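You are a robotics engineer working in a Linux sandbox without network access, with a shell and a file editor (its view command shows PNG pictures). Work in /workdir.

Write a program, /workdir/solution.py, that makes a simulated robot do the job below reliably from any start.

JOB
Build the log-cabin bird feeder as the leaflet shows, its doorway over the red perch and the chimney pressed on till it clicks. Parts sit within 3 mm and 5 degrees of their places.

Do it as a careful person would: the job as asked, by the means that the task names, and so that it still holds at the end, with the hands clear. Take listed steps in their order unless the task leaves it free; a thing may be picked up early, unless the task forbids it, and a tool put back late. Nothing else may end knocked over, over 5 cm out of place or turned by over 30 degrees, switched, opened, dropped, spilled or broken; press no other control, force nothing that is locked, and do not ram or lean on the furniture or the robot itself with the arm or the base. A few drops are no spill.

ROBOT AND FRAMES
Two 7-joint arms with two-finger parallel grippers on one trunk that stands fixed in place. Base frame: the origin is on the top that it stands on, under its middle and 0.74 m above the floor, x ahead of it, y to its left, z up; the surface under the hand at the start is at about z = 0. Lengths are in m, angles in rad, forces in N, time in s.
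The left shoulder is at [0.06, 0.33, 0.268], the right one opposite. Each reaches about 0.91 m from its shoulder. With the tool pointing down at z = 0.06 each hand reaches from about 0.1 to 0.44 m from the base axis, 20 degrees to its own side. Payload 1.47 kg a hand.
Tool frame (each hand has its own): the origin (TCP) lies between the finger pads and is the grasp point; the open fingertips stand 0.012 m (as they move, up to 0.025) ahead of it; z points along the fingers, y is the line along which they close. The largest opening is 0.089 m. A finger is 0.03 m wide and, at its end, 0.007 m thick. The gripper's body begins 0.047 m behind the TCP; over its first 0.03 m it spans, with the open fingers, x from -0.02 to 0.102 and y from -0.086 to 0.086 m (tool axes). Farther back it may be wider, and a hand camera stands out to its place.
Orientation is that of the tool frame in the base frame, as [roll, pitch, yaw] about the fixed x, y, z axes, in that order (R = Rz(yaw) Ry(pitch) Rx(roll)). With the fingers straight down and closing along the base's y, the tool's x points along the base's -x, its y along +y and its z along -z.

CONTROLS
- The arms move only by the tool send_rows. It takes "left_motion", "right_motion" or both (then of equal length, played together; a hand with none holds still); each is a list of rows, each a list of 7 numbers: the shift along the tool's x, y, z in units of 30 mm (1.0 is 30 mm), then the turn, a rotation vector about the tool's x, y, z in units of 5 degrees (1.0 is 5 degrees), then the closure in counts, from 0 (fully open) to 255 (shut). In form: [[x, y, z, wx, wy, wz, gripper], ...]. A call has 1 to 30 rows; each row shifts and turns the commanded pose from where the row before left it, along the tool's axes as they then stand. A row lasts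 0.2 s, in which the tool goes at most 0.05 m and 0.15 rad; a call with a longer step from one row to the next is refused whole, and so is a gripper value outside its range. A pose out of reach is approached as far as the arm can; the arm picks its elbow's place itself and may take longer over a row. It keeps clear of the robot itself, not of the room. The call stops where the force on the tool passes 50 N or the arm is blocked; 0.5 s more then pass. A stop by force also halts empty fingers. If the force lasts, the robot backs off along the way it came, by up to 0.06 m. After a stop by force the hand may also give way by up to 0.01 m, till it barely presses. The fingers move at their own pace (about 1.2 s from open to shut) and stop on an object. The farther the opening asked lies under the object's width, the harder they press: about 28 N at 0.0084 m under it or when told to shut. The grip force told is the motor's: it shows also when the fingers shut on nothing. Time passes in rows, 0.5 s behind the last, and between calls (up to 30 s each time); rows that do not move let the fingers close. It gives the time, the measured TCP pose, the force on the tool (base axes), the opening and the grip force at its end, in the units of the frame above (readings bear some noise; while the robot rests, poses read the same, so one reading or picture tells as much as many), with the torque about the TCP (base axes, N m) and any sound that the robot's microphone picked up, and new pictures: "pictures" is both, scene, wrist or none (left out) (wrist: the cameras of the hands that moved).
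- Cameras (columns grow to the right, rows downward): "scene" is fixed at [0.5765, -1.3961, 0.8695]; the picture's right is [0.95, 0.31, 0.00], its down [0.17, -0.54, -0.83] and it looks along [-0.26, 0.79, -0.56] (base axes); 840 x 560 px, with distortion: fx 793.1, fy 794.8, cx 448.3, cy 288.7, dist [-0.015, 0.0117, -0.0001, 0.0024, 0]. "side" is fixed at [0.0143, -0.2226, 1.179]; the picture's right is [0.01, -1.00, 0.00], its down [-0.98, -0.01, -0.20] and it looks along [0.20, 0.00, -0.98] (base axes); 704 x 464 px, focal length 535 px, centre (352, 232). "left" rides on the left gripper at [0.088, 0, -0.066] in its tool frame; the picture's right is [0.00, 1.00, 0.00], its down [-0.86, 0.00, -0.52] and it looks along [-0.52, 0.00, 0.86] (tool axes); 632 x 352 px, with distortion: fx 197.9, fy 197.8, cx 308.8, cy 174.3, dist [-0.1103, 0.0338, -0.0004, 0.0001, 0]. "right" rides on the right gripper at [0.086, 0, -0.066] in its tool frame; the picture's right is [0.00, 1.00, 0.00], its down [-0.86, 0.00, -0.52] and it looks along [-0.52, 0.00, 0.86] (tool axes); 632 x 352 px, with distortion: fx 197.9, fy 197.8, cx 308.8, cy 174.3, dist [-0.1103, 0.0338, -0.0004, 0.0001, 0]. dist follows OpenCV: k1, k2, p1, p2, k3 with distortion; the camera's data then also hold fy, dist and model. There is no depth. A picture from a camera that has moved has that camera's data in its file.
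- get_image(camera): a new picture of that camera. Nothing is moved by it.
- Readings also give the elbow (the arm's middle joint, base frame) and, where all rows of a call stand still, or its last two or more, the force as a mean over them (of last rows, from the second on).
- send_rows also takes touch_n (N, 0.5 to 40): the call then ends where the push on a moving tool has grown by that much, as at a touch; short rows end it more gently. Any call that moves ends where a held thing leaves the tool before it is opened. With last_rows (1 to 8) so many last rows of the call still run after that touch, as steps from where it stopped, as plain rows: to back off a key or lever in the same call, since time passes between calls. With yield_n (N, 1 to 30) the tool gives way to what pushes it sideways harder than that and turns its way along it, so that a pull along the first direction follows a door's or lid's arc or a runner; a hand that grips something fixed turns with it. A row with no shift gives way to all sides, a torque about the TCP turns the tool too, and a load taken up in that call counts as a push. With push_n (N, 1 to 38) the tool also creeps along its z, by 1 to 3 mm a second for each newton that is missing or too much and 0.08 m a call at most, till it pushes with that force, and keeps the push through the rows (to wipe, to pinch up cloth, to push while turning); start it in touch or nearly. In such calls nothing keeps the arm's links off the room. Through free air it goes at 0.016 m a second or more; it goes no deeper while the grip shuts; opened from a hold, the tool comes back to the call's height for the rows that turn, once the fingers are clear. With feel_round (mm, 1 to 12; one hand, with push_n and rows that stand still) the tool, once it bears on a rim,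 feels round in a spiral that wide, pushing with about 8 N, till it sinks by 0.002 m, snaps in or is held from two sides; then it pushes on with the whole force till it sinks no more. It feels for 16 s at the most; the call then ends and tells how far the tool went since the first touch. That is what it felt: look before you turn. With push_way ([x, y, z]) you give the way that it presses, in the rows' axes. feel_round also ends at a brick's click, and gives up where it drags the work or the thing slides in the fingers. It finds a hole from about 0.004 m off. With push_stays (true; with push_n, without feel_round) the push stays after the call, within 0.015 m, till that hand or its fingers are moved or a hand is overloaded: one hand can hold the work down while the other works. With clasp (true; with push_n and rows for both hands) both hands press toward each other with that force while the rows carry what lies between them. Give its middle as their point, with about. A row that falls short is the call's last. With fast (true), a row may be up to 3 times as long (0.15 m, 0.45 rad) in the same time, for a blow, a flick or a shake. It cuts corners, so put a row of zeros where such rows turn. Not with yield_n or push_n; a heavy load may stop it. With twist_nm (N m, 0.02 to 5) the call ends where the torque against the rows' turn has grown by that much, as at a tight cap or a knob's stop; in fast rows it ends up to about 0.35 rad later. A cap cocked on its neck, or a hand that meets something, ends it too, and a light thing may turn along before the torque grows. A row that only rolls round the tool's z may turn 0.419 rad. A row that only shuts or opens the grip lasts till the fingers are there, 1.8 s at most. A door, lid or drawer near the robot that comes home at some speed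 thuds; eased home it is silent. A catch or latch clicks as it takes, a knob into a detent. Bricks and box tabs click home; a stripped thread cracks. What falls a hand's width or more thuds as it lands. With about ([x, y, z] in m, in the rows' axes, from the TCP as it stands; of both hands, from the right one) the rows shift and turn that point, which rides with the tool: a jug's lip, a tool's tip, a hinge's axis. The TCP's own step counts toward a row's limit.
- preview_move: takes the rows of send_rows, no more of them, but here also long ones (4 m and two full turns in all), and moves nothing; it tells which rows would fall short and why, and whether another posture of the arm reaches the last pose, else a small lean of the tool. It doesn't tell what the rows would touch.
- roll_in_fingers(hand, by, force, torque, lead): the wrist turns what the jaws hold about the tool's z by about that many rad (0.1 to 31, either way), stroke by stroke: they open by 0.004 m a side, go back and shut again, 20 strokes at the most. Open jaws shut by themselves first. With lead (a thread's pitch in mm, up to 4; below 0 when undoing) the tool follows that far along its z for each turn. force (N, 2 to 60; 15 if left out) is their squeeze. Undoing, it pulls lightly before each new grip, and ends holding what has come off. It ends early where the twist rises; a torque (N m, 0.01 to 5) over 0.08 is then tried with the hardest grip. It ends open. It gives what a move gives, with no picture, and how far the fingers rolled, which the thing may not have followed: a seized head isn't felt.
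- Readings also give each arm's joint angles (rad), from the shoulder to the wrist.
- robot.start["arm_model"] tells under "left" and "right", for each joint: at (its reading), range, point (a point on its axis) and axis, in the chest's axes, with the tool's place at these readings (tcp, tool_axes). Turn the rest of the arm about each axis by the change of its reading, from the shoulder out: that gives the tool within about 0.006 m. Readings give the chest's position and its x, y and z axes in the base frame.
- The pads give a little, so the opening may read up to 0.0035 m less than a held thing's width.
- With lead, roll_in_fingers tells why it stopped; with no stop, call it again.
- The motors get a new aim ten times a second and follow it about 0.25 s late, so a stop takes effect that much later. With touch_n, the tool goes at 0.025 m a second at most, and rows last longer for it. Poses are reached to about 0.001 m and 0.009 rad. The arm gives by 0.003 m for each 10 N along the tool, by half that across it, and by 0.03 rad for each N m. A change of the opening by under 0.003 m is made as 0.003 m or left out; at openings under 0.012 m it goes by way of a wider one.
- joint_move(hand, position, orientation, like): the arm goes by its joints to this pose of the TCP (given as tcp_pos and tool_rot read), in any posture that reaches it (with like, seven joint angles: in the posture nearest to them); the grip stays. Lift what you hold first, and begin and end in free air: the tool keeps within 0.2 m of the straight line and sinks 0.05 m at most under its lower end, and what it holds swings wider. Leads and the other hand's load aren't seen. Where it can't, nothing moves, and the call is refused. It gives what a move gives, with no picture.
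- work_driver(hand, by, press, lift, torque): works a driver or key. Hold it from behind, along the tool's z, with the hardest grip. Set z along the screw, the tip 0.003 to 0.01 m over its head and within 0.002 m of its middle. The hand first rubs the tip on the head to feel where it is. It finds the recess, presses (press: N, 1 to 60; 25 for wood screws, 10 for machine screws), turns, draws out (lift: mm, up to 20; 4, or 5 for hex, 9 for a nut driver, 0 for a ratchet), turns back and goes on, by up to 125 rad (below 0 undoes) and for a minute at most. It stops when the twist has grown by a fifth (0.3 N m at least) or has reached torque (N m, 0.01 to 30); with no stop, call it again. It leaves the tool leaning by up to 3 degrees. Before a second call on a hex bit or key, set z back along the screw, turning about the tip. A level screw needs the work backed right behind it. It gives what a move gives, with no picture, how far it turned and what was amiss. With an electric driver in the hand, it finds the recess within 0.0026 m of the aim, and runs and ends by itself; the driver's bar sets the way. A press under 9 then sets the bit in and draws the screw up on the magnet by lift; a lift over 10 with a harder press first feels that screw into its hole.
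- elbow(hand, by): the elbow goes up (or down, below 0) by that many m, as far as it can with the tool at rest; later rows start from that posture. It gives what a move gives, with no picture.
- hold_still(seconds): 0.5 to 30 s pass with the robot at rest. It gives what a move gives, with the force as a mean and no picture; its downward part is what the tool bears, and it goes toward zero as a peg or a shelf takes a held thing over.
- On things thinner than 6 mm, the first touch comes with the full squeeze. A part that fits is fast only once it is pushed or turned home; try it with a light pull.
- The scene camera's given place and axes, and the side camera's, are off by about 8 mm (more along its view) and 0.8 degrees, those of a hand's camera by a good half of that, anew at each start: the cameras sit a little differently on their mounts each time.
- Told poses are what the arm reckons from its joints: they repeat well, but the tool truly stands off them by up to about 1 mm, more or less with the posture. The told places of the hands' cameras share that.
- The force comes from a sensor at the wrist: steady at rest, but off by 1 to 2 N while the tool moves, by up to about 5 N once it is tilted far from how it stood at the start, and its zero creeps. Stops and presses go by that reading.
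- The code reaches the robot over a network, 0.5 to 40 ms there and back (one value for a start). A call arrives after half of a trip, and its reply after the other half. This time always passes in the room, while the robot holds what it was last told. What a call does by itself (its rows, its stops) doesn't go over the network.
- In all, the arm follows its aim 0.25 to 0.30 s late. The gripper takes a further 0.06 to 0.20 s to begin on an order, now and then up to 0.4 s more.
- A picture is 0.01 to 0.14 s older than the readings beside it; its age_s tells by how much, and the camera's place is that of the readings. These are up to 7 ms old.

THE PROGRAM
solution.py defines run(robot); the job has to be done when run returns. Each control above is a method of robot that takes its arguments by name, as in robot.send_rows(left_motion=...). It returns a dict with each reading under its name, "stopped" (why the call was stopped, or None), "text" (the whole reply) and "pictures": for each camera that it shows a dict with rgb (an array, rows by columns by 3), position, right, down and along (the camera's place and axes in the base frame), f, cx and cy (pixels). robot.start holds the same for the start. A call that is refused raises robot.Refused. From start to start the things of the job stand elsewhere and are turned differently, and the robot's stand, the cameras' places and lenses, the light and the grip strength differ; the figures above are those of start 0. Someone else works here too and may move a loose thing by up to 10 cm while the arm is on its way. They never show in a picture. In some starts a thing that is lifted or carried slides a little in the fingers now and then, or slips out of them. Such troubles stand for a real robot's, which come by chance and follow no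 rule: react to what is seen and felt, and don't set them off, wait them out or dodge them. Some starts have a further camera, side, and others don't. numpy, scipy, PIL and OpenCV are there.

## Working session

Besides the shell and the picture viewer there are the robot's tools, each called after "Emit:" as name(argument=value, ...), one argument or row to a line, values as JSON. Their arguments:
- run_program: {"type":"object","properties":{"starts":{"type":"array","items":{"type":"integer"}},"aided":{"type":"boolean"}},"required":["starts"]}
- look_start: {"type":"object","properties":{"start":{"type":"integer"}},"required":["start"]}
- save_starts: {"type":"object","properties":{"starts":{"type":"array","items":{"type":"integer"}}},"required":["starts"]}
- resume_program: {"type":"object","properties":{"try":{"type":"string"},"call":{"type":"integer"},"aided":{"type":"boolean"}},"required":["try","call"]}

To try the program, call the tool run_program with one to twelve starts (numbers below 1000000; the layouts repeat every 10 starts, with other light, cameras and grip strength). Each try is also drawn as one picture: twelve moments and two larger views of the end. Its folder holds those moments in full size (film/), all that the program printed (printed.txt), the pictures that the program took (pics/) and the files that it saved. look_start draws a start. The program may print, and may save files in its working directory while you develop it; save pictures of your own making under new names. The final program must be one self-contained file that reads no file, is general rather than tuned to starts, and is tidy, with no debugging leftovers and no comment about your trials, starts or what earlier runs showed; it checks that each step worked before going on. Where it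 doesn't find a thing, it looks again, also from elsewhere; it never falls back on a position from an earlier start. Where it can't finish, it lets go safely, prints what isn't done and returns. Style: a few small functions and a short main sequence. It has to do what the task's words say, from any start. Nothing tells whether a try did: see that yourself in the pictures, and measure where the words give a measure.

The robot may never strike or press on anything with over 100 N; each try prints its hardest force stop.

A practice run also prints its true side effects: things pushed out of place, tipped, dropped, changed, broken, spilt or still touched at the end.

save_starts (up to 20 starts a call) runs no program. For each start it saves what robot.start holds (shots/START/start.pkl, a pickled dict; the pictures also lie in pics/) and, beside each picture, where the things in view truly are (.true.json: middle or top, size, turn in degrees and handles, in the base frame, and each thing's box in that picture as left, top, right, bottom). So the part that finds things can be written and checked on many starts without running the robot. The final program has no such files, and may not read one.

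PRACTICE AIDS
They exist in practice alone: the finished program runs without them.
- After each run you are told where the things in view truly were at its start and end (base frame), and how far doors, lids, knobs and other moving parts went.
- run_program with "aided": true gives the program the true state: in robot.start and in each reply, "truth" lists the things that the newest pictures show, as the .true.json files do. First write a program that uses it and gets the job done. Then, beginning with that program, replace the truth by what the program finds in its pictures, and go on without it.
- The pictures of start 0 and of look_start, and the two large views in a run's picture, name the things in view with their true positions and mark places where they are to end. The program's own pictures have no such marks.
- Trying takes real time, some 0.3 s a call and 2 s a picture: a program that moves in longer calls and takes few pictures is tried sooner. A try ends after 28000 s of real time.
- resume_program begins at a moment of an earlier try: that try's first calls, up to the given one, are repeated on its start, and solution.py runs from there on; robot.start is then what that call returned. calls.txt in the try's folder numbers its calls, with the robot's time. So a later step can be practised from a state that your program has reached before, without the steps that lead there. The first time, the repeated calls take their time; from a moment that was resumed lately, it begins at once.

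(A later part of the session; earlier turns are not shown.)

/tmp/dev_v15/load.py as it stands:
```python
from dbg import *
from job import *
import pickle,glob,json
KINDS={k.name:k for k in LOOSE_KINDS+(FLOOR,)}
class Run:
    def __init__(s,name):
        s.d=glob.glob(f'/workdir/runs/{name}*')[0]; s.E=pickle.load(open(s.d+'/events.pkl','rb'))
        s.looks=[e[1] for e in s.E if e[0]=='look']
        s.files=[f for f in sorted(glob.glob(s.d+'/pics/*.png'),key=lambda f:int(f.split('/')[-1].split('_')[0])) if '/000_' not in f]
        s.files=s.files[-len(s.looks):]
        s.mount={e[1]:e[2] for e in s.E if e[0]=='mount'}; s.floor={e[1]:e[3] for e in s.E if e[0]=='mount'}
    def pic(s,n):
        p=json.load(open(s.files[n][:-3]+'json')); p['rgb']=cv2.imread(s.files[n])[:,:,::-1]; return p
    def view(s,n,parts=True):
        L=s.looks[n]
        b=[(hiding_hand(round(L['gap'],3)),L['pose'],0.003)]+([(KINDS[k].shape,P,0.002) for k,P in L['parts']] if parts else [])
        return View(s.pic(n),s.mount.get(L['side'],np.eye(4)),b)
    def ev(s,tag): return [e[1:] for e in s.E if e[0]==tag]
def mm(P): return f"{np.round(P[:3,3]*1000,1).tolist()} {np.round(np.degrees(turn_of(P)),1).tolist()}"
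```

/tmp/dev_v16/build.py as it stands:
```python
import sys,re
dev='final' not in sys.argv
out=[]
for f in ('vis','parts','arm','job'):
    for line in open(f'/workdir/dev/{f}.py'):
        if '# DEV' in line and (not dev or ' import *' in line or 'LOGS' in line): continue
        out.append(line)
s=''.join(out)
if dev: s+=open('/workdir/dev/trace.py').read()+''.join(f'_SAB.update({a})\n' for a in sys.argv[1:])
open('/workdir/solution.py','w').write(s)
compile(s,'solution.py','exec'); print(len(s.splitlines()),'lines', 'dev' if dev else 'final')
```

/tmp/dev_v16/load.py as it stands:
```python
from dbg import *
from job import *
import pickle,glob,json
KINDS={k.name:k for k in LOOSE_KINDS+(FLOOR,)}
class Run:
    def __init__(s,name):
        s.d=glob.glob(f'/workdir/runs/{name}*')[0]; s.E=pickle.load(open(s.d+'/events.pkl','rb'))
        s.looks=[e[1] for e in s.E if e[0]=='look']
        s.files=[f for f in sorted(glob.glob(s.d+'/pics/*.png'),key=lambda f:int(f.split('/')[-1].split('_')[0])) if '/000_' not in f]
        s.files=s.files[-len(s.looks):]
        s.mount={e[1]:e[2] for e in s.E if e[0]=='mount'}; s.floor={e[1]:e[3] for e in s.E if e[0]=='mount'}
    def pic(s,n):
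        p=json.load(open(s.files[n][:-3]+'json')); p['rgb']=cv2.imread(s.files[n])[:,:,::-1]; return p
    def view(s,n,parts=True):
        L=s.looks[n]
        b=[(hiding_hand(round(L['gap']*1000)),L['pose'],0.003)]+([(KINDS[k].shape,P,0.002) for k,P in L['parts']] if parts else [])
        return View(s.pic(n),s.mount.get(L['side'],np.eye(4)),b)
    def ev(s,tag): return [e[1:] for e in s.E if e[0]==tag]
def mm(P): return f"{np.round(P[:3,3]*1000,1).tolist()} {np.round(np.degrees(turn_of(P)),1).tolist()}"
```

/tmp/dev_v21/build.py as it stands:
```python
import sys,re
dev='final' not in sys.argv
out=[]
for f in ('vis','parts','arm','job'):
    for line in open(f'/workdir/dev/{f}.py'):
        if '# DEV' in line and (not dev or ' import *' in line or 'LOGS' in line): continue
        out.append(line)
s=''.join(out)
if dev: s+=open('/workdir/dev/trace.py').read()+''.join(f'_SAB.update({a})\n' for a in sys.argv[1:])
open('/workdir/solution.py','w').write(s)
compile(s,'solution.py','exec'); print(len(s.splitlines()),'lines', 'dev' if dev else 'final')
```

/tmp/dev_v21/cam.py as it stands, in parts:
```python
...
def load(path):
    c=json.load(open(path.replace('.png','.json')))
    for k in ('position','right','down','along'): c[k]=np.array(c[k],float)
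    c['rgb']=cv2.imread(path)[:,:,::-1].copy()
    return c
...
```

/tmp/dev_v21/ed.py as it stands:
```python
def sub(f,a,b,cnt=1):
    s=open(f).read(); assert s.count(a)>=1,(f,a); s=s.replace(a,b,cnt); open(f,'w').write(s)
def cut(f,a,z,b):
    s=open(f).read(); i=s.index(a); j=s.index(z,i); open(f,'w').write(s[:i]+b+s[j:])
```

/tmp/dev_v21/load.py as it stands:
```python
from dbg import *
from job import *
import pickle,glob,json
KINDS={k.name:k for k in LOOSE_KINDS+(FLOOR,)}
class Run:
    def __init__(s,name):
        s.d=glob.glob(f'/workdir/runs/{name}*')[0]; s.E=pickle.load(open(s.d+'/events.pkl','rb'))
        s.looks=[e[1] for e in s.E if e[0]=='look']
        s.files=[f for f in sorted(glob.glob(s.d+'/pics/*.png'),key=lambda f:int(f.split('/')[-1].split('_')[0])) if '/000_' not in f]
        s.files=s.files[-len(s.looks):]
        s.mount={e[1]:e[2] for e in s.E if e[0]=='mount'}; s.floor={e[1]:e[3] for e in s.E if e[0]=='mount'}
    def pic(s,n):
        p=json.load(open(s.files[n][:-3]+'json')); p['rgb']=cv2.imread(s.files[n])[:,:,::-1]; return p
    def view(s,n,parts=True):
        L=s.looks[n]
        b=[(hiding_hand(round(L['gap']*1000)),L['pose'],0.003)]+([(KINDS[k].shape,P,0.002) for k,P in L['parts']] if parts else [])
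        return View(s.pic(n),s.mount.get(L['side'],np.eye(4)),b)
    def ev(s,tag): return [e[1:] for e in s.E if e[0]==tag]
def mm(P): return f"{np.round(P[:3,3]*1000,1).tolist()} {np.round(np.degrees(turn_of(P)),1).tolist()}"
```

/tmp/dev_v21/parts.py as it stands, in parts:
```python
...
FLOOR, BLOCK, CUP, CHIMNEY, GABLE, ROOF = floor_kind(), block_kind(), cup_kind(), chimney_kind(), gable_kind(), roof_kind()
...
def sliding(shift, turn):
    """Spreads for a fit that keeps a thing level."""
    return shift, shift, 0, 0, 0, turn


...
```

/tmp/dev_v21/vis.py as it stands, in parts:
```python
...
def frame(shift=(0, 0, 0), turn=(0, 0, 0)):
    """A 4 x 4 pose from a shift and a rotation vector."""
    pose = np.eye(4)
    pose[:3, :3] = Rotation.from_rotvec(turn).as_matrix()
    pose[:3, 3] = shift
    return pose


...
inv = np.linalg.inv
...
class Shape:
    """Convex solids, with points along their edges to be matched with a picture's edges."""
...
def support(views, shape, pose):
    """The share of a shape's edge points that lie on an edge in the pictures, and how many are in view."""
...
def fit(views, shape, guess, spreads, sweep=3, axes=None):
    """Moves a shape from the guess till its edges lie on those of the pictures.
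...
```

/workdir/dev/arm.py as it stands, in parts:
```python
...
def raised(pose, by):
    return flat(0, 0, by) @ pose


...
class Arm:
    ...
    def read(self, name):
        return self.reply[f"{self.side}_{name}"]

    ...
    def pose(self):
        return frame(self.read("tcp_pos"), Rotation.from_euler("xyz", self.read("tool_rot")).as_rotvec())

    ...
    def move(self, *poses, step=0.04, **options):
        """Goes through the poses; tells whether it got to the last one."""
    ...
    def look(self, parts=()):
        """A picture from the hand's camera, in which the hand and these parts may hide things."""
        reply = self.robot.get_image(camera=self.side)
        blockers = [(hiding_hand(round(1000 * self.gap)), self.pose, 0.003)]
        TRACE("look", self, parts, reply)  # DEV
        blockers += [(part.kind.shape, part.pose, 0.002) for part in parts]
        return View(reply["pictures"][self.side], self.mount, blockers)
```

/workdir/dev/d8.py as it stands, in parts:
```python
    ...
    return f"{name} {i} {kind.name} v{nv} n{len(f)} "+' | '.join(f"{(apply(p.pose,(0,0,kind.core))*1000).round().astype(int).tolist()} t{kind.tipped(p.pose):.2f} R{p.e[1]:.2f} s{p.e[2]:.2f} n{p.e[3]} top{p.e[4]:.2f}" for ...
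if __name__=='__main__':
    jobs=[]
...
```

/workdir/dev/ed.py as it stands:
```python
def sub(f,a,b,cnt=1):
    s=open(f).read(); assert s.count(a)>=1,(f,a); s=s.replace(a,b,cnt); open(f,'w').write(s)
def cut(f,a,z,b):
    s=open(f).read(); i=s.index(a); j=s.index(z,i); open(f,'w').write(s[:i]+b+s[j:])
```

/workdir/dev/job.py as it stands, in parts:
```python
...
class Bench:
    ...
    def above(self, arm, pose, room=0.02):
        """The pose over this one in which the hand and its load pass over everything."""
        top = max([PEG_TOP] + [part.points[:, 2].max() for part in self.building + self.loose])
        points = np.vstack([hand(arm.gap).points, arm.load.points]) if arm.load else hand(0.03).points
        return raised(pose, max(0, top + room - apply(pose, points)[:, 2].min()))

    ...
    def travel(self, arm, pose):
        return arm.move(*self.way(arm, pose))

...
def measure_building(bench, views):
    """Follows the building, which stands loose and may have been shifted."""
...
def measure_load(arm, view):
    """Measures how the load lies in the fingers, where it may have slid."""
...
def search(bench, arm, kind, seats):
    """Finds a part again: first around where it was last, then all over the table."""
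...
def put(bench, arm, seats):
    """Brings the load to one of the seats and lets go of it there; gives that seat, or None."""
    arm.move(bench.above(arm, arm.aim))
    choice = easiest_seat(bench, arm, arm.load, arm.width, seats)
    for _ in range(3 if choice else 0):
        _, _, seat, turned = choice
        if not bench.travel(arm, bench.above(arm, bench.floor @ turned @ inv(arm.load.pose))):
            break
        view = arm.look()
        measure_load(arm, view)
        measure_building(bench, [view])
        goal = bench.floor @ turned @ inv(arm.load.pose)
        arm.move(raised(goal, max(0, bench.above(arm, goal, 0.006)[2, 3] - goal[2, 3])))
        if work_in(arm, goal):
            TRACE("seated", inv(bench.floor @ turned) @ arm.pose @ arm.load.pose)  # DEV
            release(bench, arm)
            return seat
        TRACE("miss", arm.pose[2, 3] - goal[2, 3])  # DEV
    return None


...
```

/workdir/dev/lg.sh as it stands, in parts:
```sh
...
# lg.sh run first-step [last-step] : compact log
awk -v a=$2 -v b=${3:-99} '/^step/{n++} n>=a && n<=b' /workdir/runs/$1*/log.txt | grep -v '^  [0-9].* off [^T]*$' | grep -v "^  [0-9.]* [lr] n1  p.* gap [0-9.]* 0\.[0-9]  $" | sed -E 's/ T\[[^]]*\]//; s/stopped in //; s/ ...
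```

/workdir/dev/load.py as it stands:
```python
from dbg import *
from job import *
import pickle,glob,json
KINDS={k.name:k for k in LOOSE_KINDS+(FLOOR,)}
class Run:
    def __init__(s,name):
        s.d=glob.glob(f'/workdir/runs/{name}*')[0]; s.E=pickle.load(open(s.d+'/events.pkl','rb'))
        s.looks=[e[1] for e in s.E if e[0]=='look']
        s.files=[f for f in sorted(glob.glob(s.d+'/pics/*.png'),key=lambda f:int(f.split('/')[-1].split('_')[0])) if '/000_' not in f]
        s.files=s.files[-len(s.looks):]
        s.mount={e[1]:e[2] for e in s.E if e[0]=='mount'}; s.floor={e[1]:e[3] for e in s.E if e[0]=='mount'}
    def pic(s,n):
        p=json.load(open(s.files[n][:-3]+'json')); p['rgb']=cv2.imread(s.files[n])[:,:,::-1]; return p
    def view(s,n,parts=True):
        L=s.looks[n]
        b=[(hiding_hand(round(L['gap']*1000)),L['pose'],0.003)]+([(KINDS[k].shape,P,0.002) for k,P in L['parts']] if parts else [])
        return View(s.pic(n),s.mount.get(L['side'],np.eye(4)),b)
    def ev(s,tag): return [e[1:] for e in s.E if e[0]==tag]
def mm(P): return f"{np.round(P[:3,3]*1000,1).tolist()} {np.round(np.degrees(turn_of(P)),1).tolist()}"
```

```bash
cd /workdir; grep -n "^step" runs/027_start9/log.txt | sed -n '12,15p'; awk '/^step/{n++} n>=12 && n<=13' runs/027_start9/log.txt | cut -c1-215 | sed -E 's/stopped in //; s/\((left|right) hand\): //'
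```

```text
366:step long log [50.0, 0.0, 96.0] [0.0, 0.0, 90.0]
446:step long log [50.0, 0.0, 96.0] [0.0, 0.0, 90.0]
473:step gable [0.0, 70.0, 116.0] [0.0, 0.0, 0.0]
503:step gable [0.0, 70.0, 116.0] [0.0, 0.0, 0.0]
step long log [50.0, 0.0, 96.0] [0.0, 0.0, 90.0]
 cramped [-1.2920 -0.7070 2.2950 1.4520 0.6770 1.0720 -0.6930]
  408.2 l n18  p[0.2999, 0.1999, 0.3493, -1.571, 0.001, 0.0016] F[-0.3, 0.2, 0.2] T[-0.01, -0.06, -0.02] gap 0.0325 0.0   off [0.1, 0.1, 0.7] [0.1, 0.1, 0.0]
  409.0 l n1  p[0.3001, 0.1997, 0.3504, -1.571, -0.0, 0.0016] F[-0.4, 0.0, 0.1] T[0.01, -0.07, -0.02] gap 0.0325 0.1   off [0.3, -0.1, -0.4] [0.1, -0.0, 0.0]
  413.4 l n0 UNWIND [-0.051, -0.754, 0.346, 2.276, 0.234, 1.592, -1.36] p[0.2998, 0.1993, 0.3496, -1.569, -0.002, -0.0036] F[0.0, 0.6, 0.3] T[-0.08, -0.01, -0.02] gap 0.0325 0.1  
 grasp long log(299,116,0,1) [0.337 0.117 0.03  0.01  0.2   0.   ]
  417.8 l n18  p[0.3384, 0.117, 0.1832, 0.009, 0.204, -0.0036] F[-0.3, 0.3, 0.3] T[-0.04, -0.04, -0.02] gap 0.0325 0.0   off [1.2, -0.2, -0.6] [-0.2, 0.2, 0.0]
  419.1 l n1  p[0.3384, 0.117, 0.1832, 0.009, 0.204, -0.0036] F[-0.4, 0.5, 0.4] T[-0.06, -0.05, -0.02] gap 0.0364 0.1  
  look#59 left
  seen [long log(300,116,0,1)] n=5
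 grip long log(300,116,0,1) [0.338 0.117 0.03  0.009 0.2   0.   ] 0.0240
  421.2 l n3  p[0.3382, 0.117, 0.1002, 0.009, 0.202, 0.0004] F[-0.6, 0.5, 0.3] T[-0.07, -0.07, -0.04] gap 0.0364 0.1   off [0.7, -0.2, -0.1] [0.0, 0.1, 0.0]
  424.8 l n15 {'touch_n': 4} p[0.3384, 0.1164, 0.0297, 0.009, 0.202, 0.0004] F[-0.2, 0.7, 0.5] T[-0.09, -0.02, -0.03] gap 0.0364 0.0   off [0.8, 0.4, 0.5] [0.0, 0.1, 0.0]
  426.2 l n1  p[0.3383, 0.1164, 0.0297, 0.009, 0.202, 0.0004] F[-0.2, 0.6, 0.5] T[-0.08, -0.02, -0.03] gap 0.0245 27.3  
  look#60 left
 near long log [-0.9, -0.1, 0.0] [0.0, 0.0, -0.1] [0.9565 46] [298.6, 116.3, 0.0] [0.0, 0.0, 0.4]
  427.7 l n4  p[0.3375, 0.1174, 0.1853, 0.009, 0.203, -0.0036] F[-0.1, 0.6, -0.1] T[-0.07, -0.04, -0.03] gap 0.0245 27.6   off [-0.3, -0.8, -0.4] [-0.2, 0.1, 0.0]
  432.0 l n18  p[0.3559, -0.3004, 0.1837, -1.585, 0.197, -0.0006] F[-0.4, 0.4, -0.1] T[-0.05, -0.05, -0.01] gap 0.0245 27.7   off [-0.4, 0.7, 1.2] [-0.1, -0.3, 0.3]
  look#61 left
 wide long log [-0.0, -0.7, 0.1] [-0.6, -0.3, 0.2] [0.8701 77]
 hold long log [-0.1, -0.5, -0.1] [-0.1, -0.1, 0.2] [0.8442 77] [356.2, -260.4, 154.1] [0.0, 0.2, -90.7]
 floor [1.5, -0.5, 0.0] [0.0, 0.0, -0.1] [0.6878 0]
  433.5 l n1  p[0.3581, -0.3011, 0.1709, -1.583, 0.197, -0.0006] F[-0.2, 0.2, -0.2] T[-0.04, -0.03, -0.01] gap 0.0245 27.4   off [-0.1, 0.3, -0.0] [-0.1, -0.2, -0.1]
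  435.1 l n10 {'touch_n': 4} p[0.3582, -0.3009, 0.1572, -1.585, 0.192, 0.0016] F[-0.5, 2.3, 0.7] T[-0.02, -0.03, -0.01] gap 0.0245 27.8 row 5 TOUCH' 
  436.8 l n8 {'touch_n': 6} p[0.3583, -0.3002, 0.1456, -1.587, 0.199, 0.0056] F[-0.3, 0.7, 1.0] T[0.05, -0.05, 0.04] gap 0.0245 28.1 row 6 TOUCH' 
  437.7 l n5 {'touch_n': 6} p[0.3583, -0.3003, 0.1456, -1.587, 0.199, 0.0056] F[-0.2, 0.5, 0.9] T[-0.01, -0.04, -0.01] gap 0.0245 28.0 row 2 TOUCH' 
 firm 0.0199
  438.9 l n5 {'touch_n': 12} p[0.3583, -0.3003, 0.1455, -1.587, 0.201, 0.0056] F[-0.6, 0.8, 1.0] T[-0.05, -0.04, 0.0] gap 0.0245 27.9 row 3 TOUCH' 
  440.1 l n5 {'touch_n': 14} p[0.3584, -0.3004, 0.1454, -1.587, 0.204, 0.0056] F[-1.0, 1.3, 0.8] T[-0.16, -0.04, -0.05] gap 0.0245 28.0 row 3 TOUCH' 
 miss 0.0197
  441.3 l n3  p[0.3584, -0.3012, 0.1852, -1.586, 0.203, 0.0066] F[-0.2, 0.1, -0.1] T[0.0, -0.04, -0.01] gap 0.0245 27.6   off [0.0, -0.0, -0.3] [0.3, 0.2, 0.1]
  look#62 left
 wide long log [-1.0, -0.3, 6.6] [-0.6, 7.0, -0.2] [0.9730 74]
 hold long log [1.4, 0.8, 0.4] [0.1, 0.4, -1.0] [0.8462 78] [359.7, -262.8, 155.8] [0.5, -0.1, -91.7]
 floor [2.6, -0.2, 0.0] [0.0, 0.0, 0.7] [0.7173 0]
  442.7 l n1  p[0.3617, -0.2997, 0.1713, -1.559, 0.206, -0.0036] F[-0.5, 0.5, -0.1] T[-0.07, -0.08, 0.0] gap 0.0245 27.7   off [0.5, -0.3, -0.4] [-0.2, -0.1, 0.2]
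  444.9 l n10 {'touch_n': 4} p[0.3603, -0.2997, 0.1399, -1.552, 0.211, -0.0036] F[-0.8, 0.0, -2.8] T[-0.24, -0.08, -0.01] gap 0.0245 27.9 row 8 TOUCH' 
  446.0 l n4 {'touch_n': 6} p[0.3605, -0.2998, 0.1403, -1.557, 0.211, -0.0036] F[-1.3, 1.1, 0.4] T[-0.05, -0.05, -0.03] gap 0.0245 28.1 row 3 TOUCH' 
 firm 0.0147
  447.5 l n4 {'touch_n': 12} p[0.3608, -0.2998, 0.1319, -1.557, 0.217, -0.0036] F[-1.5, 1.5, 1.2] T[-0.2, -0.06, -0.06] gap 0.0245 27.3 row 4 TOUCH' 
  448.9 l n3 {'touch_n': 14} p[0.3608, -0.2998, 0.1317, -1.557, 0.217, -0.0036] F[-1.4, 1.8, 1.2] T[-0.22, -0.05, -0.08] gap 0.0245 27.8 row 3 TOUCH' 
 miss 0.0061
  450.3 l n4  p[0.3615, -0.299, 0.1848, -1.55, 0.206, 0.0016] F[-0.1, 0.2, -0.1] T[-0.03, -0.04, 0.0] gap 0.0245 27.8   off [-0.3, -0.1, -0.1] [0.2, -0.1, -0.3]
  look#63 left
 wide long log [-2.3, -1.0, 5.4] [-0.5, 5.3, 0.9] [0.8378 74]
 hold long log [-0.3, -0.0, -0.1] [-0.0, -0.0, 0.1] [0.8333 78] [361.3, -260.4, 155.2] [0.1, -0.0, -89.6]
 floor [1.4, 1.4, 0.0] [0.0, 0.0, 0.6] [0.7935 0]
  451.7 l n1  p[0.3622, -0.2981, 0.1707, -1.55, 0.206, 0.0016] F[-0.3, 0.2, -0.1] T[-0.03, -0.06, 0.0] gap 0.0245 27.5   off [0.3, 1.0, 0.2] [0.0, -0.0, 0.3]
  454.3 l n10 {'touch_n': 4} p[0.3624, -0.2979, 0.1313, -1.543, 0.206, 0.0006] F[-1.0, 0.4, 0.9] T[-0.1, -0.04, -0.02] gap 0.0245 27.6 row 10 TOUCH' 
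  455.3 l n2 {'touch_n': 6} p[0.3625, -0.2979, 0.1312, -1.543, 0.207, 0.0006] F[-0.7, 0.7, 0.9] T[-0.11, -0.03, -0.02] gap 0.0245 27.9 row 2 TOUCH' 
 firm 0.0056
  456.6 l n2 {'touch_n': 12} p[0.3625, -0.2979, 0.1311, -1.543, 0.207, 0.0006] F[-0.6, 0.9, 0.7] T[-0.15, -0.02, -0.03] gap 0.0245 27.8 row 2 TOUCH' 
  458.0 l n2 {'touch_n': 14} p[0.3625, -0.2979, 0.1309, -1.543, 0.209, -0.0006] F[-0.7, 1.2, 0.8] T[-0.17, -0.04, -0.01] gap 0.0245 27.5 row 2 TOUCH' 
 miss 0.0053
  458.9 l n2  p[0.3625, -0.2977, 0.1846, -1.543, 0.206, -0.0006] F[-0.4, 0.6, -0.5] T[-0.09, -0.07, 0.0] gap 0.0245 27.9   off [-0.1, 0.7, 0.2] [-0.0, -0.0, -0.1]
 setdown long log [392.2, -52.9, 0.7] [0.1, 0.3, -44.3] [ 0.42  -0.08   0.03  -0.759  0.2    0.   ]
  463.9 l n12  p[0.4201, -0.0797, 0.0903, -0.756, 0.202, 0.0004] F[-0.4, 0.4, -0.2] T[-0.05, -0.07, -0.01] gap 0.0245 27.9   off [-0.1, -0.3, -0.3] [0.1, 0.1, -0.2]
  467.3 l n13 {'touch_n': 3} p[0.4192, -0.0801, 0.0316, -0.756, 0.201, 0.0004] F[-0.5, 0.7, 0.0] T[-0.1, -0.09, -0.02] gap 0.0245 27.6 row 13 TOUCH' 
  468.4 l n2 {'touch_n': 4} p[0.4208, -0.0802, 0.031, -0.757, 0.202, 0.0004] F[-0.5, 0.6, 0.9] T[-0.15, -0.11, -0.03] gap 0.0245 27.7 row 2 TOUCH' 
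  469.4 l n1  p[0.4193, -0.0799, 0.0308, -0.756, 0.204, 0.0004] F[-0.5, 0.5, 0.0] T[-0.06, -0.07, -0.02] gap 0.0325 0.1  
  471.0 l n5  p[0.4198, -0.0794, 0.1851, -0.757, 0.202, 0.0004] F[-0.4, 0.3, 0.3] T[-0.03, -0.06, -0.02] gap 0.0325 0.1   off [-0.5, -0.3, -0.2] [0.0, 0.1, -0.1]
  476.9 l n26  p[0.3425, -0.0531, 0.2499, -3.1552, 0.002, -0.0016] F[-0.1, 0.5, 0.5] T[-0.06, -0.02, -0.01] gap 0.0325 0.0   off [-0.3, -0.9, 0.1] [-0.1, 0.1, -0.1]
  look#64 left
 cramped [-0.9720 -0.0330 1.8940 1.9650 0.0350 1.1710 -2.2480]
  481.1 l n18  p[0.2996, 0.1999, 0.3497, -1.573, 0.004, 0.0004] F[-0.6, 0.5, 0.1] T[-0.05, -0.1, -0.01] gap 0.0325 0.0   off [0.1, 0.4, 0.3] [0.0, 0.2, 0.1]
  481.9 l n1  p[0.2997, 0.1997, 0.3497, -1.573, 0.004, 0.0004] F[-0.5, 0.6, 0.1] T[-0.08, -0.09, -0.02] gap 0.0325 0.0   off [0.3, 0.1, 0.3] [0.0, 0.1, 0.1]
  485.4 l n0 UNWIND [-0.049, -0.756, 0.342, 2.278, 0.236, 1.592, -1.361] p[0.2993, 0.1998, 0.3499, -1.569, 0.003, -0.0036] F[-0.3, 0.6, -0.1] T[-0.08, -0.05, -0.01] gap 0.0325 0.1  
  488.4 l n12  p[0.3892, -0.103, 0.2494, -1.66, -0.002, 0.0056] F[-0.6, 0.5, 0.2] T[-0.07, -0.1, -0.01] gap 0.0325 0.1   off [0.2, -1.3, 0.6] [0.3, -0.1, 0.2]
  look#65 left
  492.7 l n18  p[0.4419, -0.0555, 0.2498, -0.054, 0.0, 0.0036] F[-0.4, 0.3, 0.0] T[-0.03, -0.08, -0.01] gap 0.0325 0.0   off [-0.2, -0.2, 0.2] [0.2, -0.0, -0.1]
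  look#66 left
  496.5 l n16  p[0.3988, -0.0032, 0.25, 1.449, 0.0, -0.0036] F[-0.3, 0.3, 0.2] T[-0.04, -0.05, -0.01] gap 0.0325 0.1   off [0.1, 0.2, 0.0] [-0.2, 0.0, -0.3]
  look#67 left
 floor [-2.2, 2.2, 0.0] [0.0, 0.0, 0.6] [0.6863 0]
  seen [] n=4
  seen [] n=4
  seen [] n=4
  seen [] n=4
 search long log [0.392, -0.053] views 4
 found long log [390.8, -52.4, 0.0] [0.0, 0.0, 136.1] 0.0000 [0.8093 729]
step long log [50.0, 0.0, 96.0] [0.0, 0.0, 90.0]
 grasp long log(391,-52,0,136) [ 0.418 -0.079  0.03  -0.767  0.2    0.   ]
  531.4 l n24  p[0.4184, -0.0783, 0.1822, -0.768, 0.195, -0.0004] F[-0.5, 0.5, 0.3] T[-0.06, -0.08, -0.01] gap 0.0325 0.1   off [-0.2, -0.5, 0.1] [-0.0, -0.3, 0.1]
  532.2 l n1  p[0.4184, -0.0783, 0.1821, -0.768, 0.195, -0.0004] F[-0.4, 0.4, 0.2] T[-0.04, -0.06, -0.01] gap 0.0364 0.1  
  look#68 left
  seen [long log(391,-53,0,136)] n=5
 grip long log(391,-53,0,136) [ 0.419 -0.079  0.03  -0.769  0.2    0.   ] 0.0240
  534.8 l n3  p[0.4188, -0.0791, 0.0995, -0.768, 0.197, 0.0004] F[-0.4, 0.6, 0.2] T[-0.07, -0.06, -0.02] gap 0.0364 0.1   off [-0.1, -0.1, 0.5] [0.0, -0.2, -0.0]
  538.2 l n14 {'touch_n': 4} p[0.4194, -0.0791, 0.0299, -0.768, 0.199, 0.0004] F[-0.4, 0.1, 0.5] T[0.0, -0.06, 0.0] gap 0.0364 0.0   off [0.4, -0.5, 0.2] [0.0, -0.1, -0.0]
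  539.6 l n1  p[0.4193, -0.079, 0.0298, -0.768, 0.199, 0.0004] F[-0.6, 0.2, 0.7] T[-0.02, -0.09, 0.0] gap 0.0245 28.4  
  look#69 left
 near long log [0.4, -0.5, 0.0] [0.0, 0.0, -0.0] [0.9783 46] [391.5, -52.0, 0.0] [0.0, 0.0, 135.9]
  541.0 l n4  p[0.4189, -0.0789, 0.1857, -0.766, 0.199, 0.0004] F[-0.3, 0.6, 0.2] T[-0.09, -0.05, -0.03] gap 0.0245 27.6   off [-0.1, -0.1, -0.7] [0.0, -0.0, -0.1]
  543.9 l n10  p[0.3601, -0.295, 0.1842, -1.55, 0.201, 0.0016] F[-0.8, 0.7, 0.1] T[-0.1, -0.12, 0.01] gap 0.0245 28.1   off [-0.3, 1.1, 0.7] [0.1, 0.1, 0.0]
  look#70 left
 wide long log [-0.2, 0.5, 0.2] [0.6, 0.1, 0.2] [0.8734 79]
 hold long log [-0.1, 0.3, -0.0] [0.1, 0.1, 0.2] [0.8608 79] [359.1, -256.5, 154.3] [-0.2, 0.2, 91.3]
 floor [1.0, -1.3, 0.0] [0.0, 0.0, -0.5] [0.7844 0]
  545.3 l n1  p[0.3619, -0.2972, 0.1716, -1.559, 0.203, 0.0016] F[-0.4, 0.5, 0.4] T[-0.07, -0.09, 0.0] gap 0.0245 27.8   off [0.5, 0.2, -0.5] [0.0, 0.3, -0.1]
  548.1 l n10 {'touch_n': 4} p[0.3616, -0.2964, 0.126, -1.555, 0.199, 0.0056] F[-1.0, 0.0, 1.5] T[0.01, -0.01, 0.07] gap 0.0245 27.5 row 10 TOUCH' 
 seated [0.4, 0.6, 0.2] [-0.2, 0.1, 0.4]
  549.0 l n1  p[0.3617, -0.2963, 0.1259, -1.564, 0.199, 0.0056] F[-0.4, 0.1, 0.7] T[0.02, -0.08, 0.01] gap 0.0325 0.1  
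  550.3 l n3  p[0.3614, -0.2965, 0.1859, -1.564, 0.199, 0.0036] F[-0.2, 0.4, 0.0] T[-0.05, -0.04, -0.01] gap 0.0325 0.0   off [-0.3, 0.7, 0.0] [0.1, 0.1, 0.2]
  look#71 left
 check long log [0.3, 0.8, 0.0] [0.0, 0.0, -0.0] [0.8760 121]
 floor [-0.4, -0.1, 0.0] [0.0, 0.0, 0.0] [0.7573 0]
  554.8 l n16  p[0.3, 0.2003, 0.2806, -1.569, 0.002, 0.0004] F[-0.4, 0.4, 0.3] T[-0.06, -0.07, -0.02] gap 0.0325 0.1   off [-0.3, 0.0, -0.6] [0.0, 0.1, -0.1]
```

```bash
cd /workdir; cat > dev/stat.py <<'E'
import sys,glob,re,collections,numpy as np
S=collections.defaultdict(list)
for pat in sys.argv[1:]:
  for f in sorted(glob.glob(f'/workdir/runs/{pat}*/log.txt')):
    for blk in re.split(r'^step ',open(f).read(),flags=re.M)[1:]:
        name=blk.split('\n')[0]; name=re.sub(r'\] \[.*','',name).replace('.0','')
        if ' hold ' not in blk: continue
        put=blk[blk.index(' hold '):]
        fl=re.findall(r' floor \[(.*?)\] \[(.*?)\]',put)
        first=put.split(' seated')[0]
        se=re.search(r' seated \[(.*?)\]',put)
        S[name].append(dict(f=f.split('/')[-2],n=put.count(' nudge'),firm=put.count(' firm'),miss=put.count(' miss'),t=len(re.findall("'touch_n': 6",first)),d=eval(fl[0][0])[:2] if fl else (0,0),s=eval(se.group(1))[:2] if se else (np.nan,np.nan)))
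for k,v in S.items():
    print(f"{k:28s} N{len(v):3d} second-push {sum(x['t']>0 for x in v):2d} nudged {sum(x['n']>0 for x in v):2d} ({sum(x['n'] for x in v):2d}) firm {sum(x['firm'] for x in v)} miss {sum(x['miss'] for x in v)} dfloor {np.mean([x['d'] for x in v],0).round(1)} sd {np.std([x['d'] for x in v],0).round(1)} seated {np.nanmean([x['s'] for x in v],0).round(1)} sd {np.nanstd([x['s'] for x in v],0).round(1)}")
E
mv dev/stat.py dev/puts.py; python3 dev/puts.py 015 016 022 023 027
```

```text
seed cup [0, 0, 16           N 16 second-push  1 nudged  0 ( 0) firm 0 miss 0 dfloor [-0.3 -0. ] sd [0.4 0.5] seated [ 0.2 -0.2] sd [0.6 0.6]
long log [-50, 0, 16         N 16 second-push  2 nudged  0 ( 0) firm 0 miss 0 dfloor [ 0.1 -0.1] sd [0.4 0.5] seated [0.3 0.2] sd [0.5 0.6]
long log [50, 0, 16          N 16 second-push  2 nudged  0 ( 0) firm 0 miss 0 dfloor [-0.2 -0.2] sd [0.3 0.4] seated [0.3 0.2] sd [0.4 0.4]
short log [0, 70, 36         N 15 second-push  8 nudged  3 ( 3) firm 0 miss 0 dfloor [0.7 0.2] sd [0.6 0.6] seated [ 0.5 -0. ] sd [0.7 0.4]
short log [0, -70, 36        N 15 second-push  5 nudged  4 ( 5) firm 0 miss 0 dfloor [ 0.2 -0.1] sd [0.4 0.7] seated [-0.1 -0.1] sd [1.  0.4]
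door block [-50, -70, 56     N 15 second-push  5 nudged  1 ( 1) firm 0 miss 0 dfloor [-0.4 -0.4] sd [0.6 0.6] seated [ 0.1 -0.3] sd [0.6 0.5]
door block [-50, 70, 56      N 15 second-push  1 nudged  0 ( 0) firm 0 miss 0 dfloor [-0.5  0. ] sd [0.5 0.4] seated [ 0.1 -0.2] sd [0.5 0.4]
long log [50, 0, 56          N 15 second-push  0 nudged  0 ( 0) firm 0 miss 0 dfloor [0.2 0.1] sd [0.3 0.3] seated [0.1 0.3] sd [0.3 0.5]
short log [0, 70, 76         N 15 second-push  7 nudged  7 (15) firm 0 miss 0 dfloor [0.6 0.3] sd [0.8 0.7] seated [0.4 0. ] sd [0.7 0.4]
short log [0, -70, 76        N 15 second-push  6 nudged  2 ( 4) firm 0 miss 0 dfloor [ 0.  -0.1] sd [0.7 0.7] seated [-0. -0.] sd [0.5 0.3]
long log [-50, 0, 96         N 15 second-push  0 nudged  0 ( 0) firm 0 miss 0 dfloor [-0.5 -0.4] sd [0.7 0.7] seated [0.1 0. ] sd [0.4 0.5]
long log [50, 0, 96          N 15 second-push  7 nudged  2 (10) firm 3 miss 3 dfloor [ 0.6 -0.2] sd [0.5 0.6] seated [-0.1  0.2] sd [0.5 0.4]
gable [0, 70, 116            N 13 second-push  5 nudged  4 ( 5) firm 0 miss 0 dfloor [0.9 0.8] sd [1.1 0.6] seated [-0.1 -0.3] sd [0.9 0.4]
gable [0, -70, 116           N 12 second-push  8 nudged  6 (40) firm 0 miss 2 dfloor [ 0.3 -0.1] sd [1.7 1.1] seated [-0.2 -0.4] sd [0.6 0.8]
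roof [0, 0, 126              N 12 second-push  3 nudged  0 ( 0) firm 0 miss 0 dfloor [-0.2 -0. ] sd [0.4 0.1] seated [0.  0.4] sd [0.4 0.5]
chimney [0, 0, 206           N  8 second-push  2 nudged  1 ( 1) firm 0 miss 0 dfloor [-1.2  0.5] sd [0.7 0.9] seated [0.7 0. ] sd [0.5 0.3]
chimney [0, 0, 205.6         N  4 second-push  1 nudged  0 ( 0) firm 0 miss 0 dfloor [-0.8  0.4] sd [0.2 0.5] seated [ 0.6 -0.4] sd [0.2 0.1]
```

```bash
cd /workdir/dev; cat > p1.py <<'E'
import sys,collections
from load import *
import pickle
def puts(name):
    """(look index, kind, seat, load pose in world, floor before, floor after, seated parts, nudges, seated tool pose)"""
    r=Run(name); floor=None; seated=[]; out=[]; cur=None
    for e in r.E:
        if e[0]=='mount': floor=e[3]
        elif e[0]=='step': kind,seat=KINDS[e[2][0]],e[2][1]; cur=None
        elif e[0]=='hold':
            first=cur is None
            cur=dict(r=r,n=e[1],kind=kind,seat=seat,load=e[2][-1],before=floor,after=None,seated=list(seated),nudges=[],ok=False,first=first,texts=[]); out.append(cur)
        elif e[0]=='floor':
            floor=floor@e[2][0]
            if cur and cur['after'] is None: cur['after']=floor
        elif e[0]=='nudge' and cur: cur['nudges'].append(e[2][0])
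        elif e[0]=='seated': cur['ok']=True; cur['dev']=e[2][0]
        elif e[0]=='text' and cur and not cur['ok']: cur['texts'].append(e[1])
        elif e[0]=='check': seated.append((kind,seat))
    return out
def world_dev(p):
    """where the part's middle ended, against the measured seat, in world axes"""
    L=p['r'].looks[p['n']]; side=L['side']; t=p['texts'][-1]; g=lambda k:eval(re.search(side+'_'+k+r': (.*)',t).group(1))
    T=frame(g('tcp_pos'),Rotation.from_euler('xyz',g('tool_rot')).as_rotvec())
    return (T@inv(L['pose'])@p['load'])[:2,3]-(p['after']@p['seat'])[:2,3]
PEGS=Shape(*FLOOR.shape.solids[2:6],spacing=0.003)
if __name__=='__main__':
    S=collections.defaultdict(list)
    for name in sorted(sum([glob.glob(f'/workdir/runs/{a}*') for a in sys.argv[1:]],[])):
        for p in puts(name.split('/')[-1]):
            if not p['first'] or p['after'] is None or p['kind'] in (ROOF,CHIMNEY,CUP): continue
            v=p['r'].view(p['n'],False); v.blockers.append((p['kind'].shape,p['load'],0.002))
            v.blockers+=[(k.shape,p['after']@s,0.001) for k,s in p['seated']]
            B=fit([v],PEGS,p['after'],sliding(0.003,0.02),sweep=0)
            d=((B@p['seat'])[:2,3]-(p['after']@p['seat'])[:2,3])*1000
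            S[(p['kind'].name,tuple((p['seat'][:3,3]*1000).round()))].append((*d,*(world_dev(p)*1000 if p['ok'] else (np.nan,np.nan)),len(p['nudges']),*support([v],PEGS,B)))
    for k,v in S.items():
        v=np.array(v); m=v[:,4]>0
        print(k[0],[int(a) for a in k[1]],len(v),'pegs-all',v[:,:2].mean(0).round(1),v[:,:2].std(0).round(1),'ended',np.nanmean(v[:,2:4],0).round(1),'sup',v[:,5:].mean(0).round(2))
        if m.any(): print('      nudged:',[(np.round(a[:2],1).tolist(),np.round(a[2:4],1).tolist()) for a in v[m]])
E
python3 p1.py 015 016 022 023 027
```

```text
long log [-50, 0, 16] 16 pegs-all [ 0.5 -0.2] [0.9 0.7] ended [ 0.4 -0.4] sup [  0.76 124.62]
long log [50, 0, 16] 16 pegs-all [1.3 0.1] [1.1 0.4] ended [ 0.2 -0.3] sup [ 0.82 88.5 ]
short log [0, 70, 36] 15 pegs-all [0. 0.] [0.9 0.6] ended [-0.2 -0.2] sup [  0.74 170.67]
      nudged: [([-0.3, -0.6], [-1.8, 0.3]), ([-0.7, -0.2], [-0.6, -0.7]), ([-0.4, -0.3], [-1.5, -0.3])]
short log [0, -70, 36] 15 pegs-all [-0.8  0.1] [0.8 0.4] ended [-0.1 -0.1] sup [  0.73 146.27]
      nudged: [([-1.4, -0.4], [-1.8, -0.3]), ([-2.2, 0.3], [-2.2, -0.2]), ([-2.2, 0.6], [-1.4, -0.1]), ([-1.7, 0.2], [-0.2, -0.6])]
door block [-50, -70, 56] 15 pegs-all [-0.2  0.1] [0.2 0.2] ended [-0.1 -0.3] sup [  0.78 276.33]
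      nudged: [([-0.4, 0.2], [-0.6, 0.2])]
door block [-50, 70, 56] 15 pegs-all [-0.1  0.1] [0.2 0.2] ended [ 0.  -0.3] sup [  0.73 179.53]
long log [50, 0, 56] 15 pegs-all [0.9 0.1] [1.4 0.2] ended [ 0.4 -0. ] sup [ 0.77 59.6 ]
short log [0, 70, 76] 15 pegs-all [-0.3 -0.1] [1.4 0.5] ended [-0.3 -0.1] sup [  0.64 118.6 ]
      nudged: [([-1.6, -0.1], [-0.7, -0.3]), ([-0.6, -0.5], [-0.3, -0.1]), ([-0.4, -0.3], [-0.3, 0.3]), ([-3.9, 1.6], [-0.8, -0.9]), ([-0.3, -0.9], [-0.5, -0.5]), ([-1.7, -0.2], [-1.1, 0.2]), ([-1.8, 0.1], [-1.5, 0.2])]
short log [0, -70, 76] 15 pegs-all [-1.  0.] [0.7 0.3] ended [-0.1 -0.2] sup [ 0.63 95.67]
      nudged: [([-1.1, -0.1], [-0.5, -0.4]), ([-2.6, -0.5], [-0.7, -0.3])]
long log [-50, 0, 96] 15 pegs-all [-1.4  0.1] [0.9 0.3] ended [ 0.2 -0.1] sup [ 0.82 45.73]
long log [50, 0, 96] 15 pegs-all [ 1.  -0.1] [1.2 0.2] ended [0.1 0.3] sup [ 0.67 33.47]
      nudged: [([1.9, -0.2], [0.5, 0.7]), ([1.5, 0.0], [-0.1, 2.8])]
gable [0, 70, 116] 13 pegs-all [-0.6  0.8] [1.2 1.3] ended [-0.  -0.2] sup [ 0.51 66.92]
      nudged: [([-0.5, 1.3], [-1.0, -0.1]), ([1.2, 2.4], [-1.7, -0.1]), ([-0.1, 0.6], [-0.2, 0.2]), ([-1.9, 1.5], [-0.7, -0.4])]
gable [0, -70, 116] 12 pegs-all [0. 0.] [0. 0.] ended [-0.2 -0.3] sup [0. 0.]
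      nudged: [([-0.0, 0.0], [-0.9, -0.3]), ([0.0, 0.0], [0.2, -2.9]), ([0.0, -0.0], [-0.9, -0.1]), ([-0.0, 0.0], [nan, nan]), ([0.0, 0.0], [-0.3, 0.3]), ([0.0, 0.0], [-0.9, 0.0])]
```

```bash
cd /workdir; python3 - <<'E'
import json,glob
for f in glob.glob('shots/0/pics/*.true.json')+glob.glob('start0/pics/*.json'):
    j=json.load(open(f))
    if 'things' in j: print(f,[k for k in j],sorted({t['name'] for t in j['things']}))
j=json.load(open('shots/0/pics/000_scene.true.json'))
for k in j:
    if k!='things': print(k,str(j[k])[:900])
print([t for t in j['things'] if 'log' not in t['name'] and 'block' not in t['name']])
E
ls runs/027_start9 runs/027_start9/film
```

```text
shots/0/pics/000_side.true.json ['time_s', 'things'] ['door block', 'feeder chimney', 'feeder gable', 'feeder roof', 'long log', 'seed cup', 'short log']
shots/0/pics/000_scene.true.json ['time_s', 'things'] ['door block', 'feeder chimney', 'feeder gable', 'feeder roof', 'long log', 'seed cup', 'short log']
shots/0/pics/000_right.true.json ['time_s', 'things'] ['door block', 'feeder chimney', 'feeder gable', 'feeder roof', 'long log', 'seed cup', 'short log']
shots/0/pics/000_left.true.json ['time_s', 'things'] ['door block', 'feeder chimney', 'feeder gable', 'feeder roof', 'long log', 'seed cup', 'short log']
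time_s 0.0
[{'name': 'feeder gable', 'centre': [0.383, -0.661, 0.035], 'size': [0.02, 0.15, 0.07], 'yaw': -90.0, 'tilt': 0, 'foot_top_z': [0.0, 0.07], 'box': [435, 450, 541, 502]}, {'name': 'feeder gable', 'centre': [0.46, -0.722, 0.035], 'size': [0.02, 0.15, 0.07], 'yaw': -75.0, 'tilt': 0, 'foot_top_z': [0.0, 0.07], 'box': [474, 496, 588, 546]}, {'name': 'seed cup', 'centre': [0.331, 0.218, 0.02], 'size': [0.05, 0.05, 0.04], 'yaw': -71.0, 'tilt': 0, 'foot_top_z': [0.0, 0.04], 'box': [564, 182, 587, 209]}, {'name': 'feeder roof', 'centre': [0.379, -0.496, 0.047], 'size': [0.21, 0.184, 0.095], 'yaw': -88.0, 'tilt': 0, 'foot_top_z': [0.0, 0.095], 'box': [440, 332, 582, 472]}, {'name': 'feeder chimney', 'centre': [0.497, 0.172, 0.02], 'size': [0.034, 0.034, 0.04], 'yaw': -170.0, 'tilt': 0, 'foot_top_z': [0.0, 0.04], 'box': [638, 204, 655, 228]}]
runs/027_start9:
calls.txt
events.pkl
film
film.png
log.txt
pics
printed.txt
solution.py

runs/027_start9/film:
00_0s.png
01_30s.png
02_75s.png
03_102s.png
04_146s.png
05_182s.png
06_260s.png
07_324s.png
08_455s.png
09_588s.png
10_789s.png
11_838s.png
```

View /workdir/start0/pics/000_scene.png

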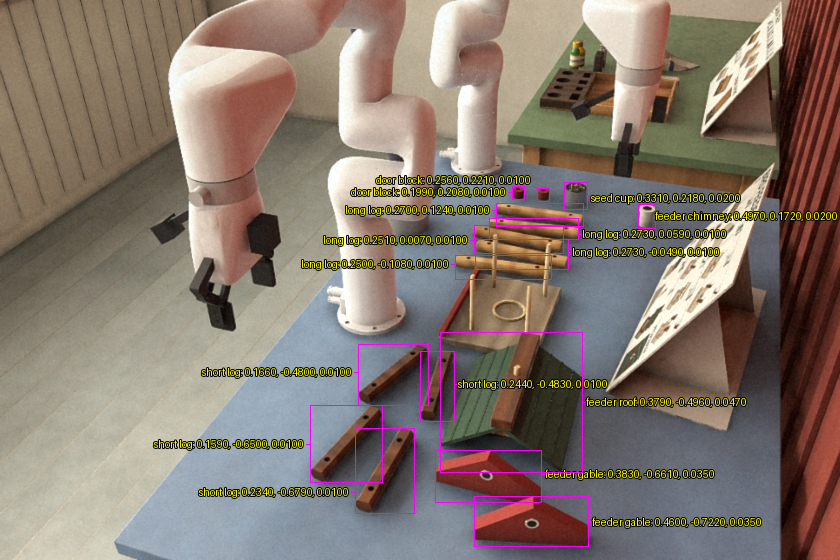

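```bash
cd /workdir/dev; cp -r /workdir/dev /tmp/dev_v27; python3 - <<'E'
from ed import *
sub('job.py','''        if not bench.travel(arm, bench.above(arm, bench.floor @ turned @ inv(arm.load.pose))):
            break
        view = arm.look()
        measure_load(arm, view)
        measure_building(bench, [view])
        goal = bench.floor @ turned @ inv(arm.load.pose)
        arm.move(raised(goal, max(0, bench.above(arm, goal, 0.006)[2, 3] - goal[2, 3])))
''','''        views, over = [], bench.above(arm, bench.floor @ turned @ inv(arm.load.pose))
        for aside in (-0.035, 0.035, 0):
            bench.travel(arm, over @ frame((0, aside, 0)))
            views.append(arm.look())
            measure_load(arm, views[-1])
        measure_building(bench, views)
        goal = bench.floor @ turned @ inv(arm.load.pose)
        if not arm.move(raised(goal, max(0, bench.above(arm, goal, 0.006)[2, 3] - goal[2, 3]))):
            break
''')
E
cd ..; python3 dev/build.py
```

```text
1584 lines dev
```

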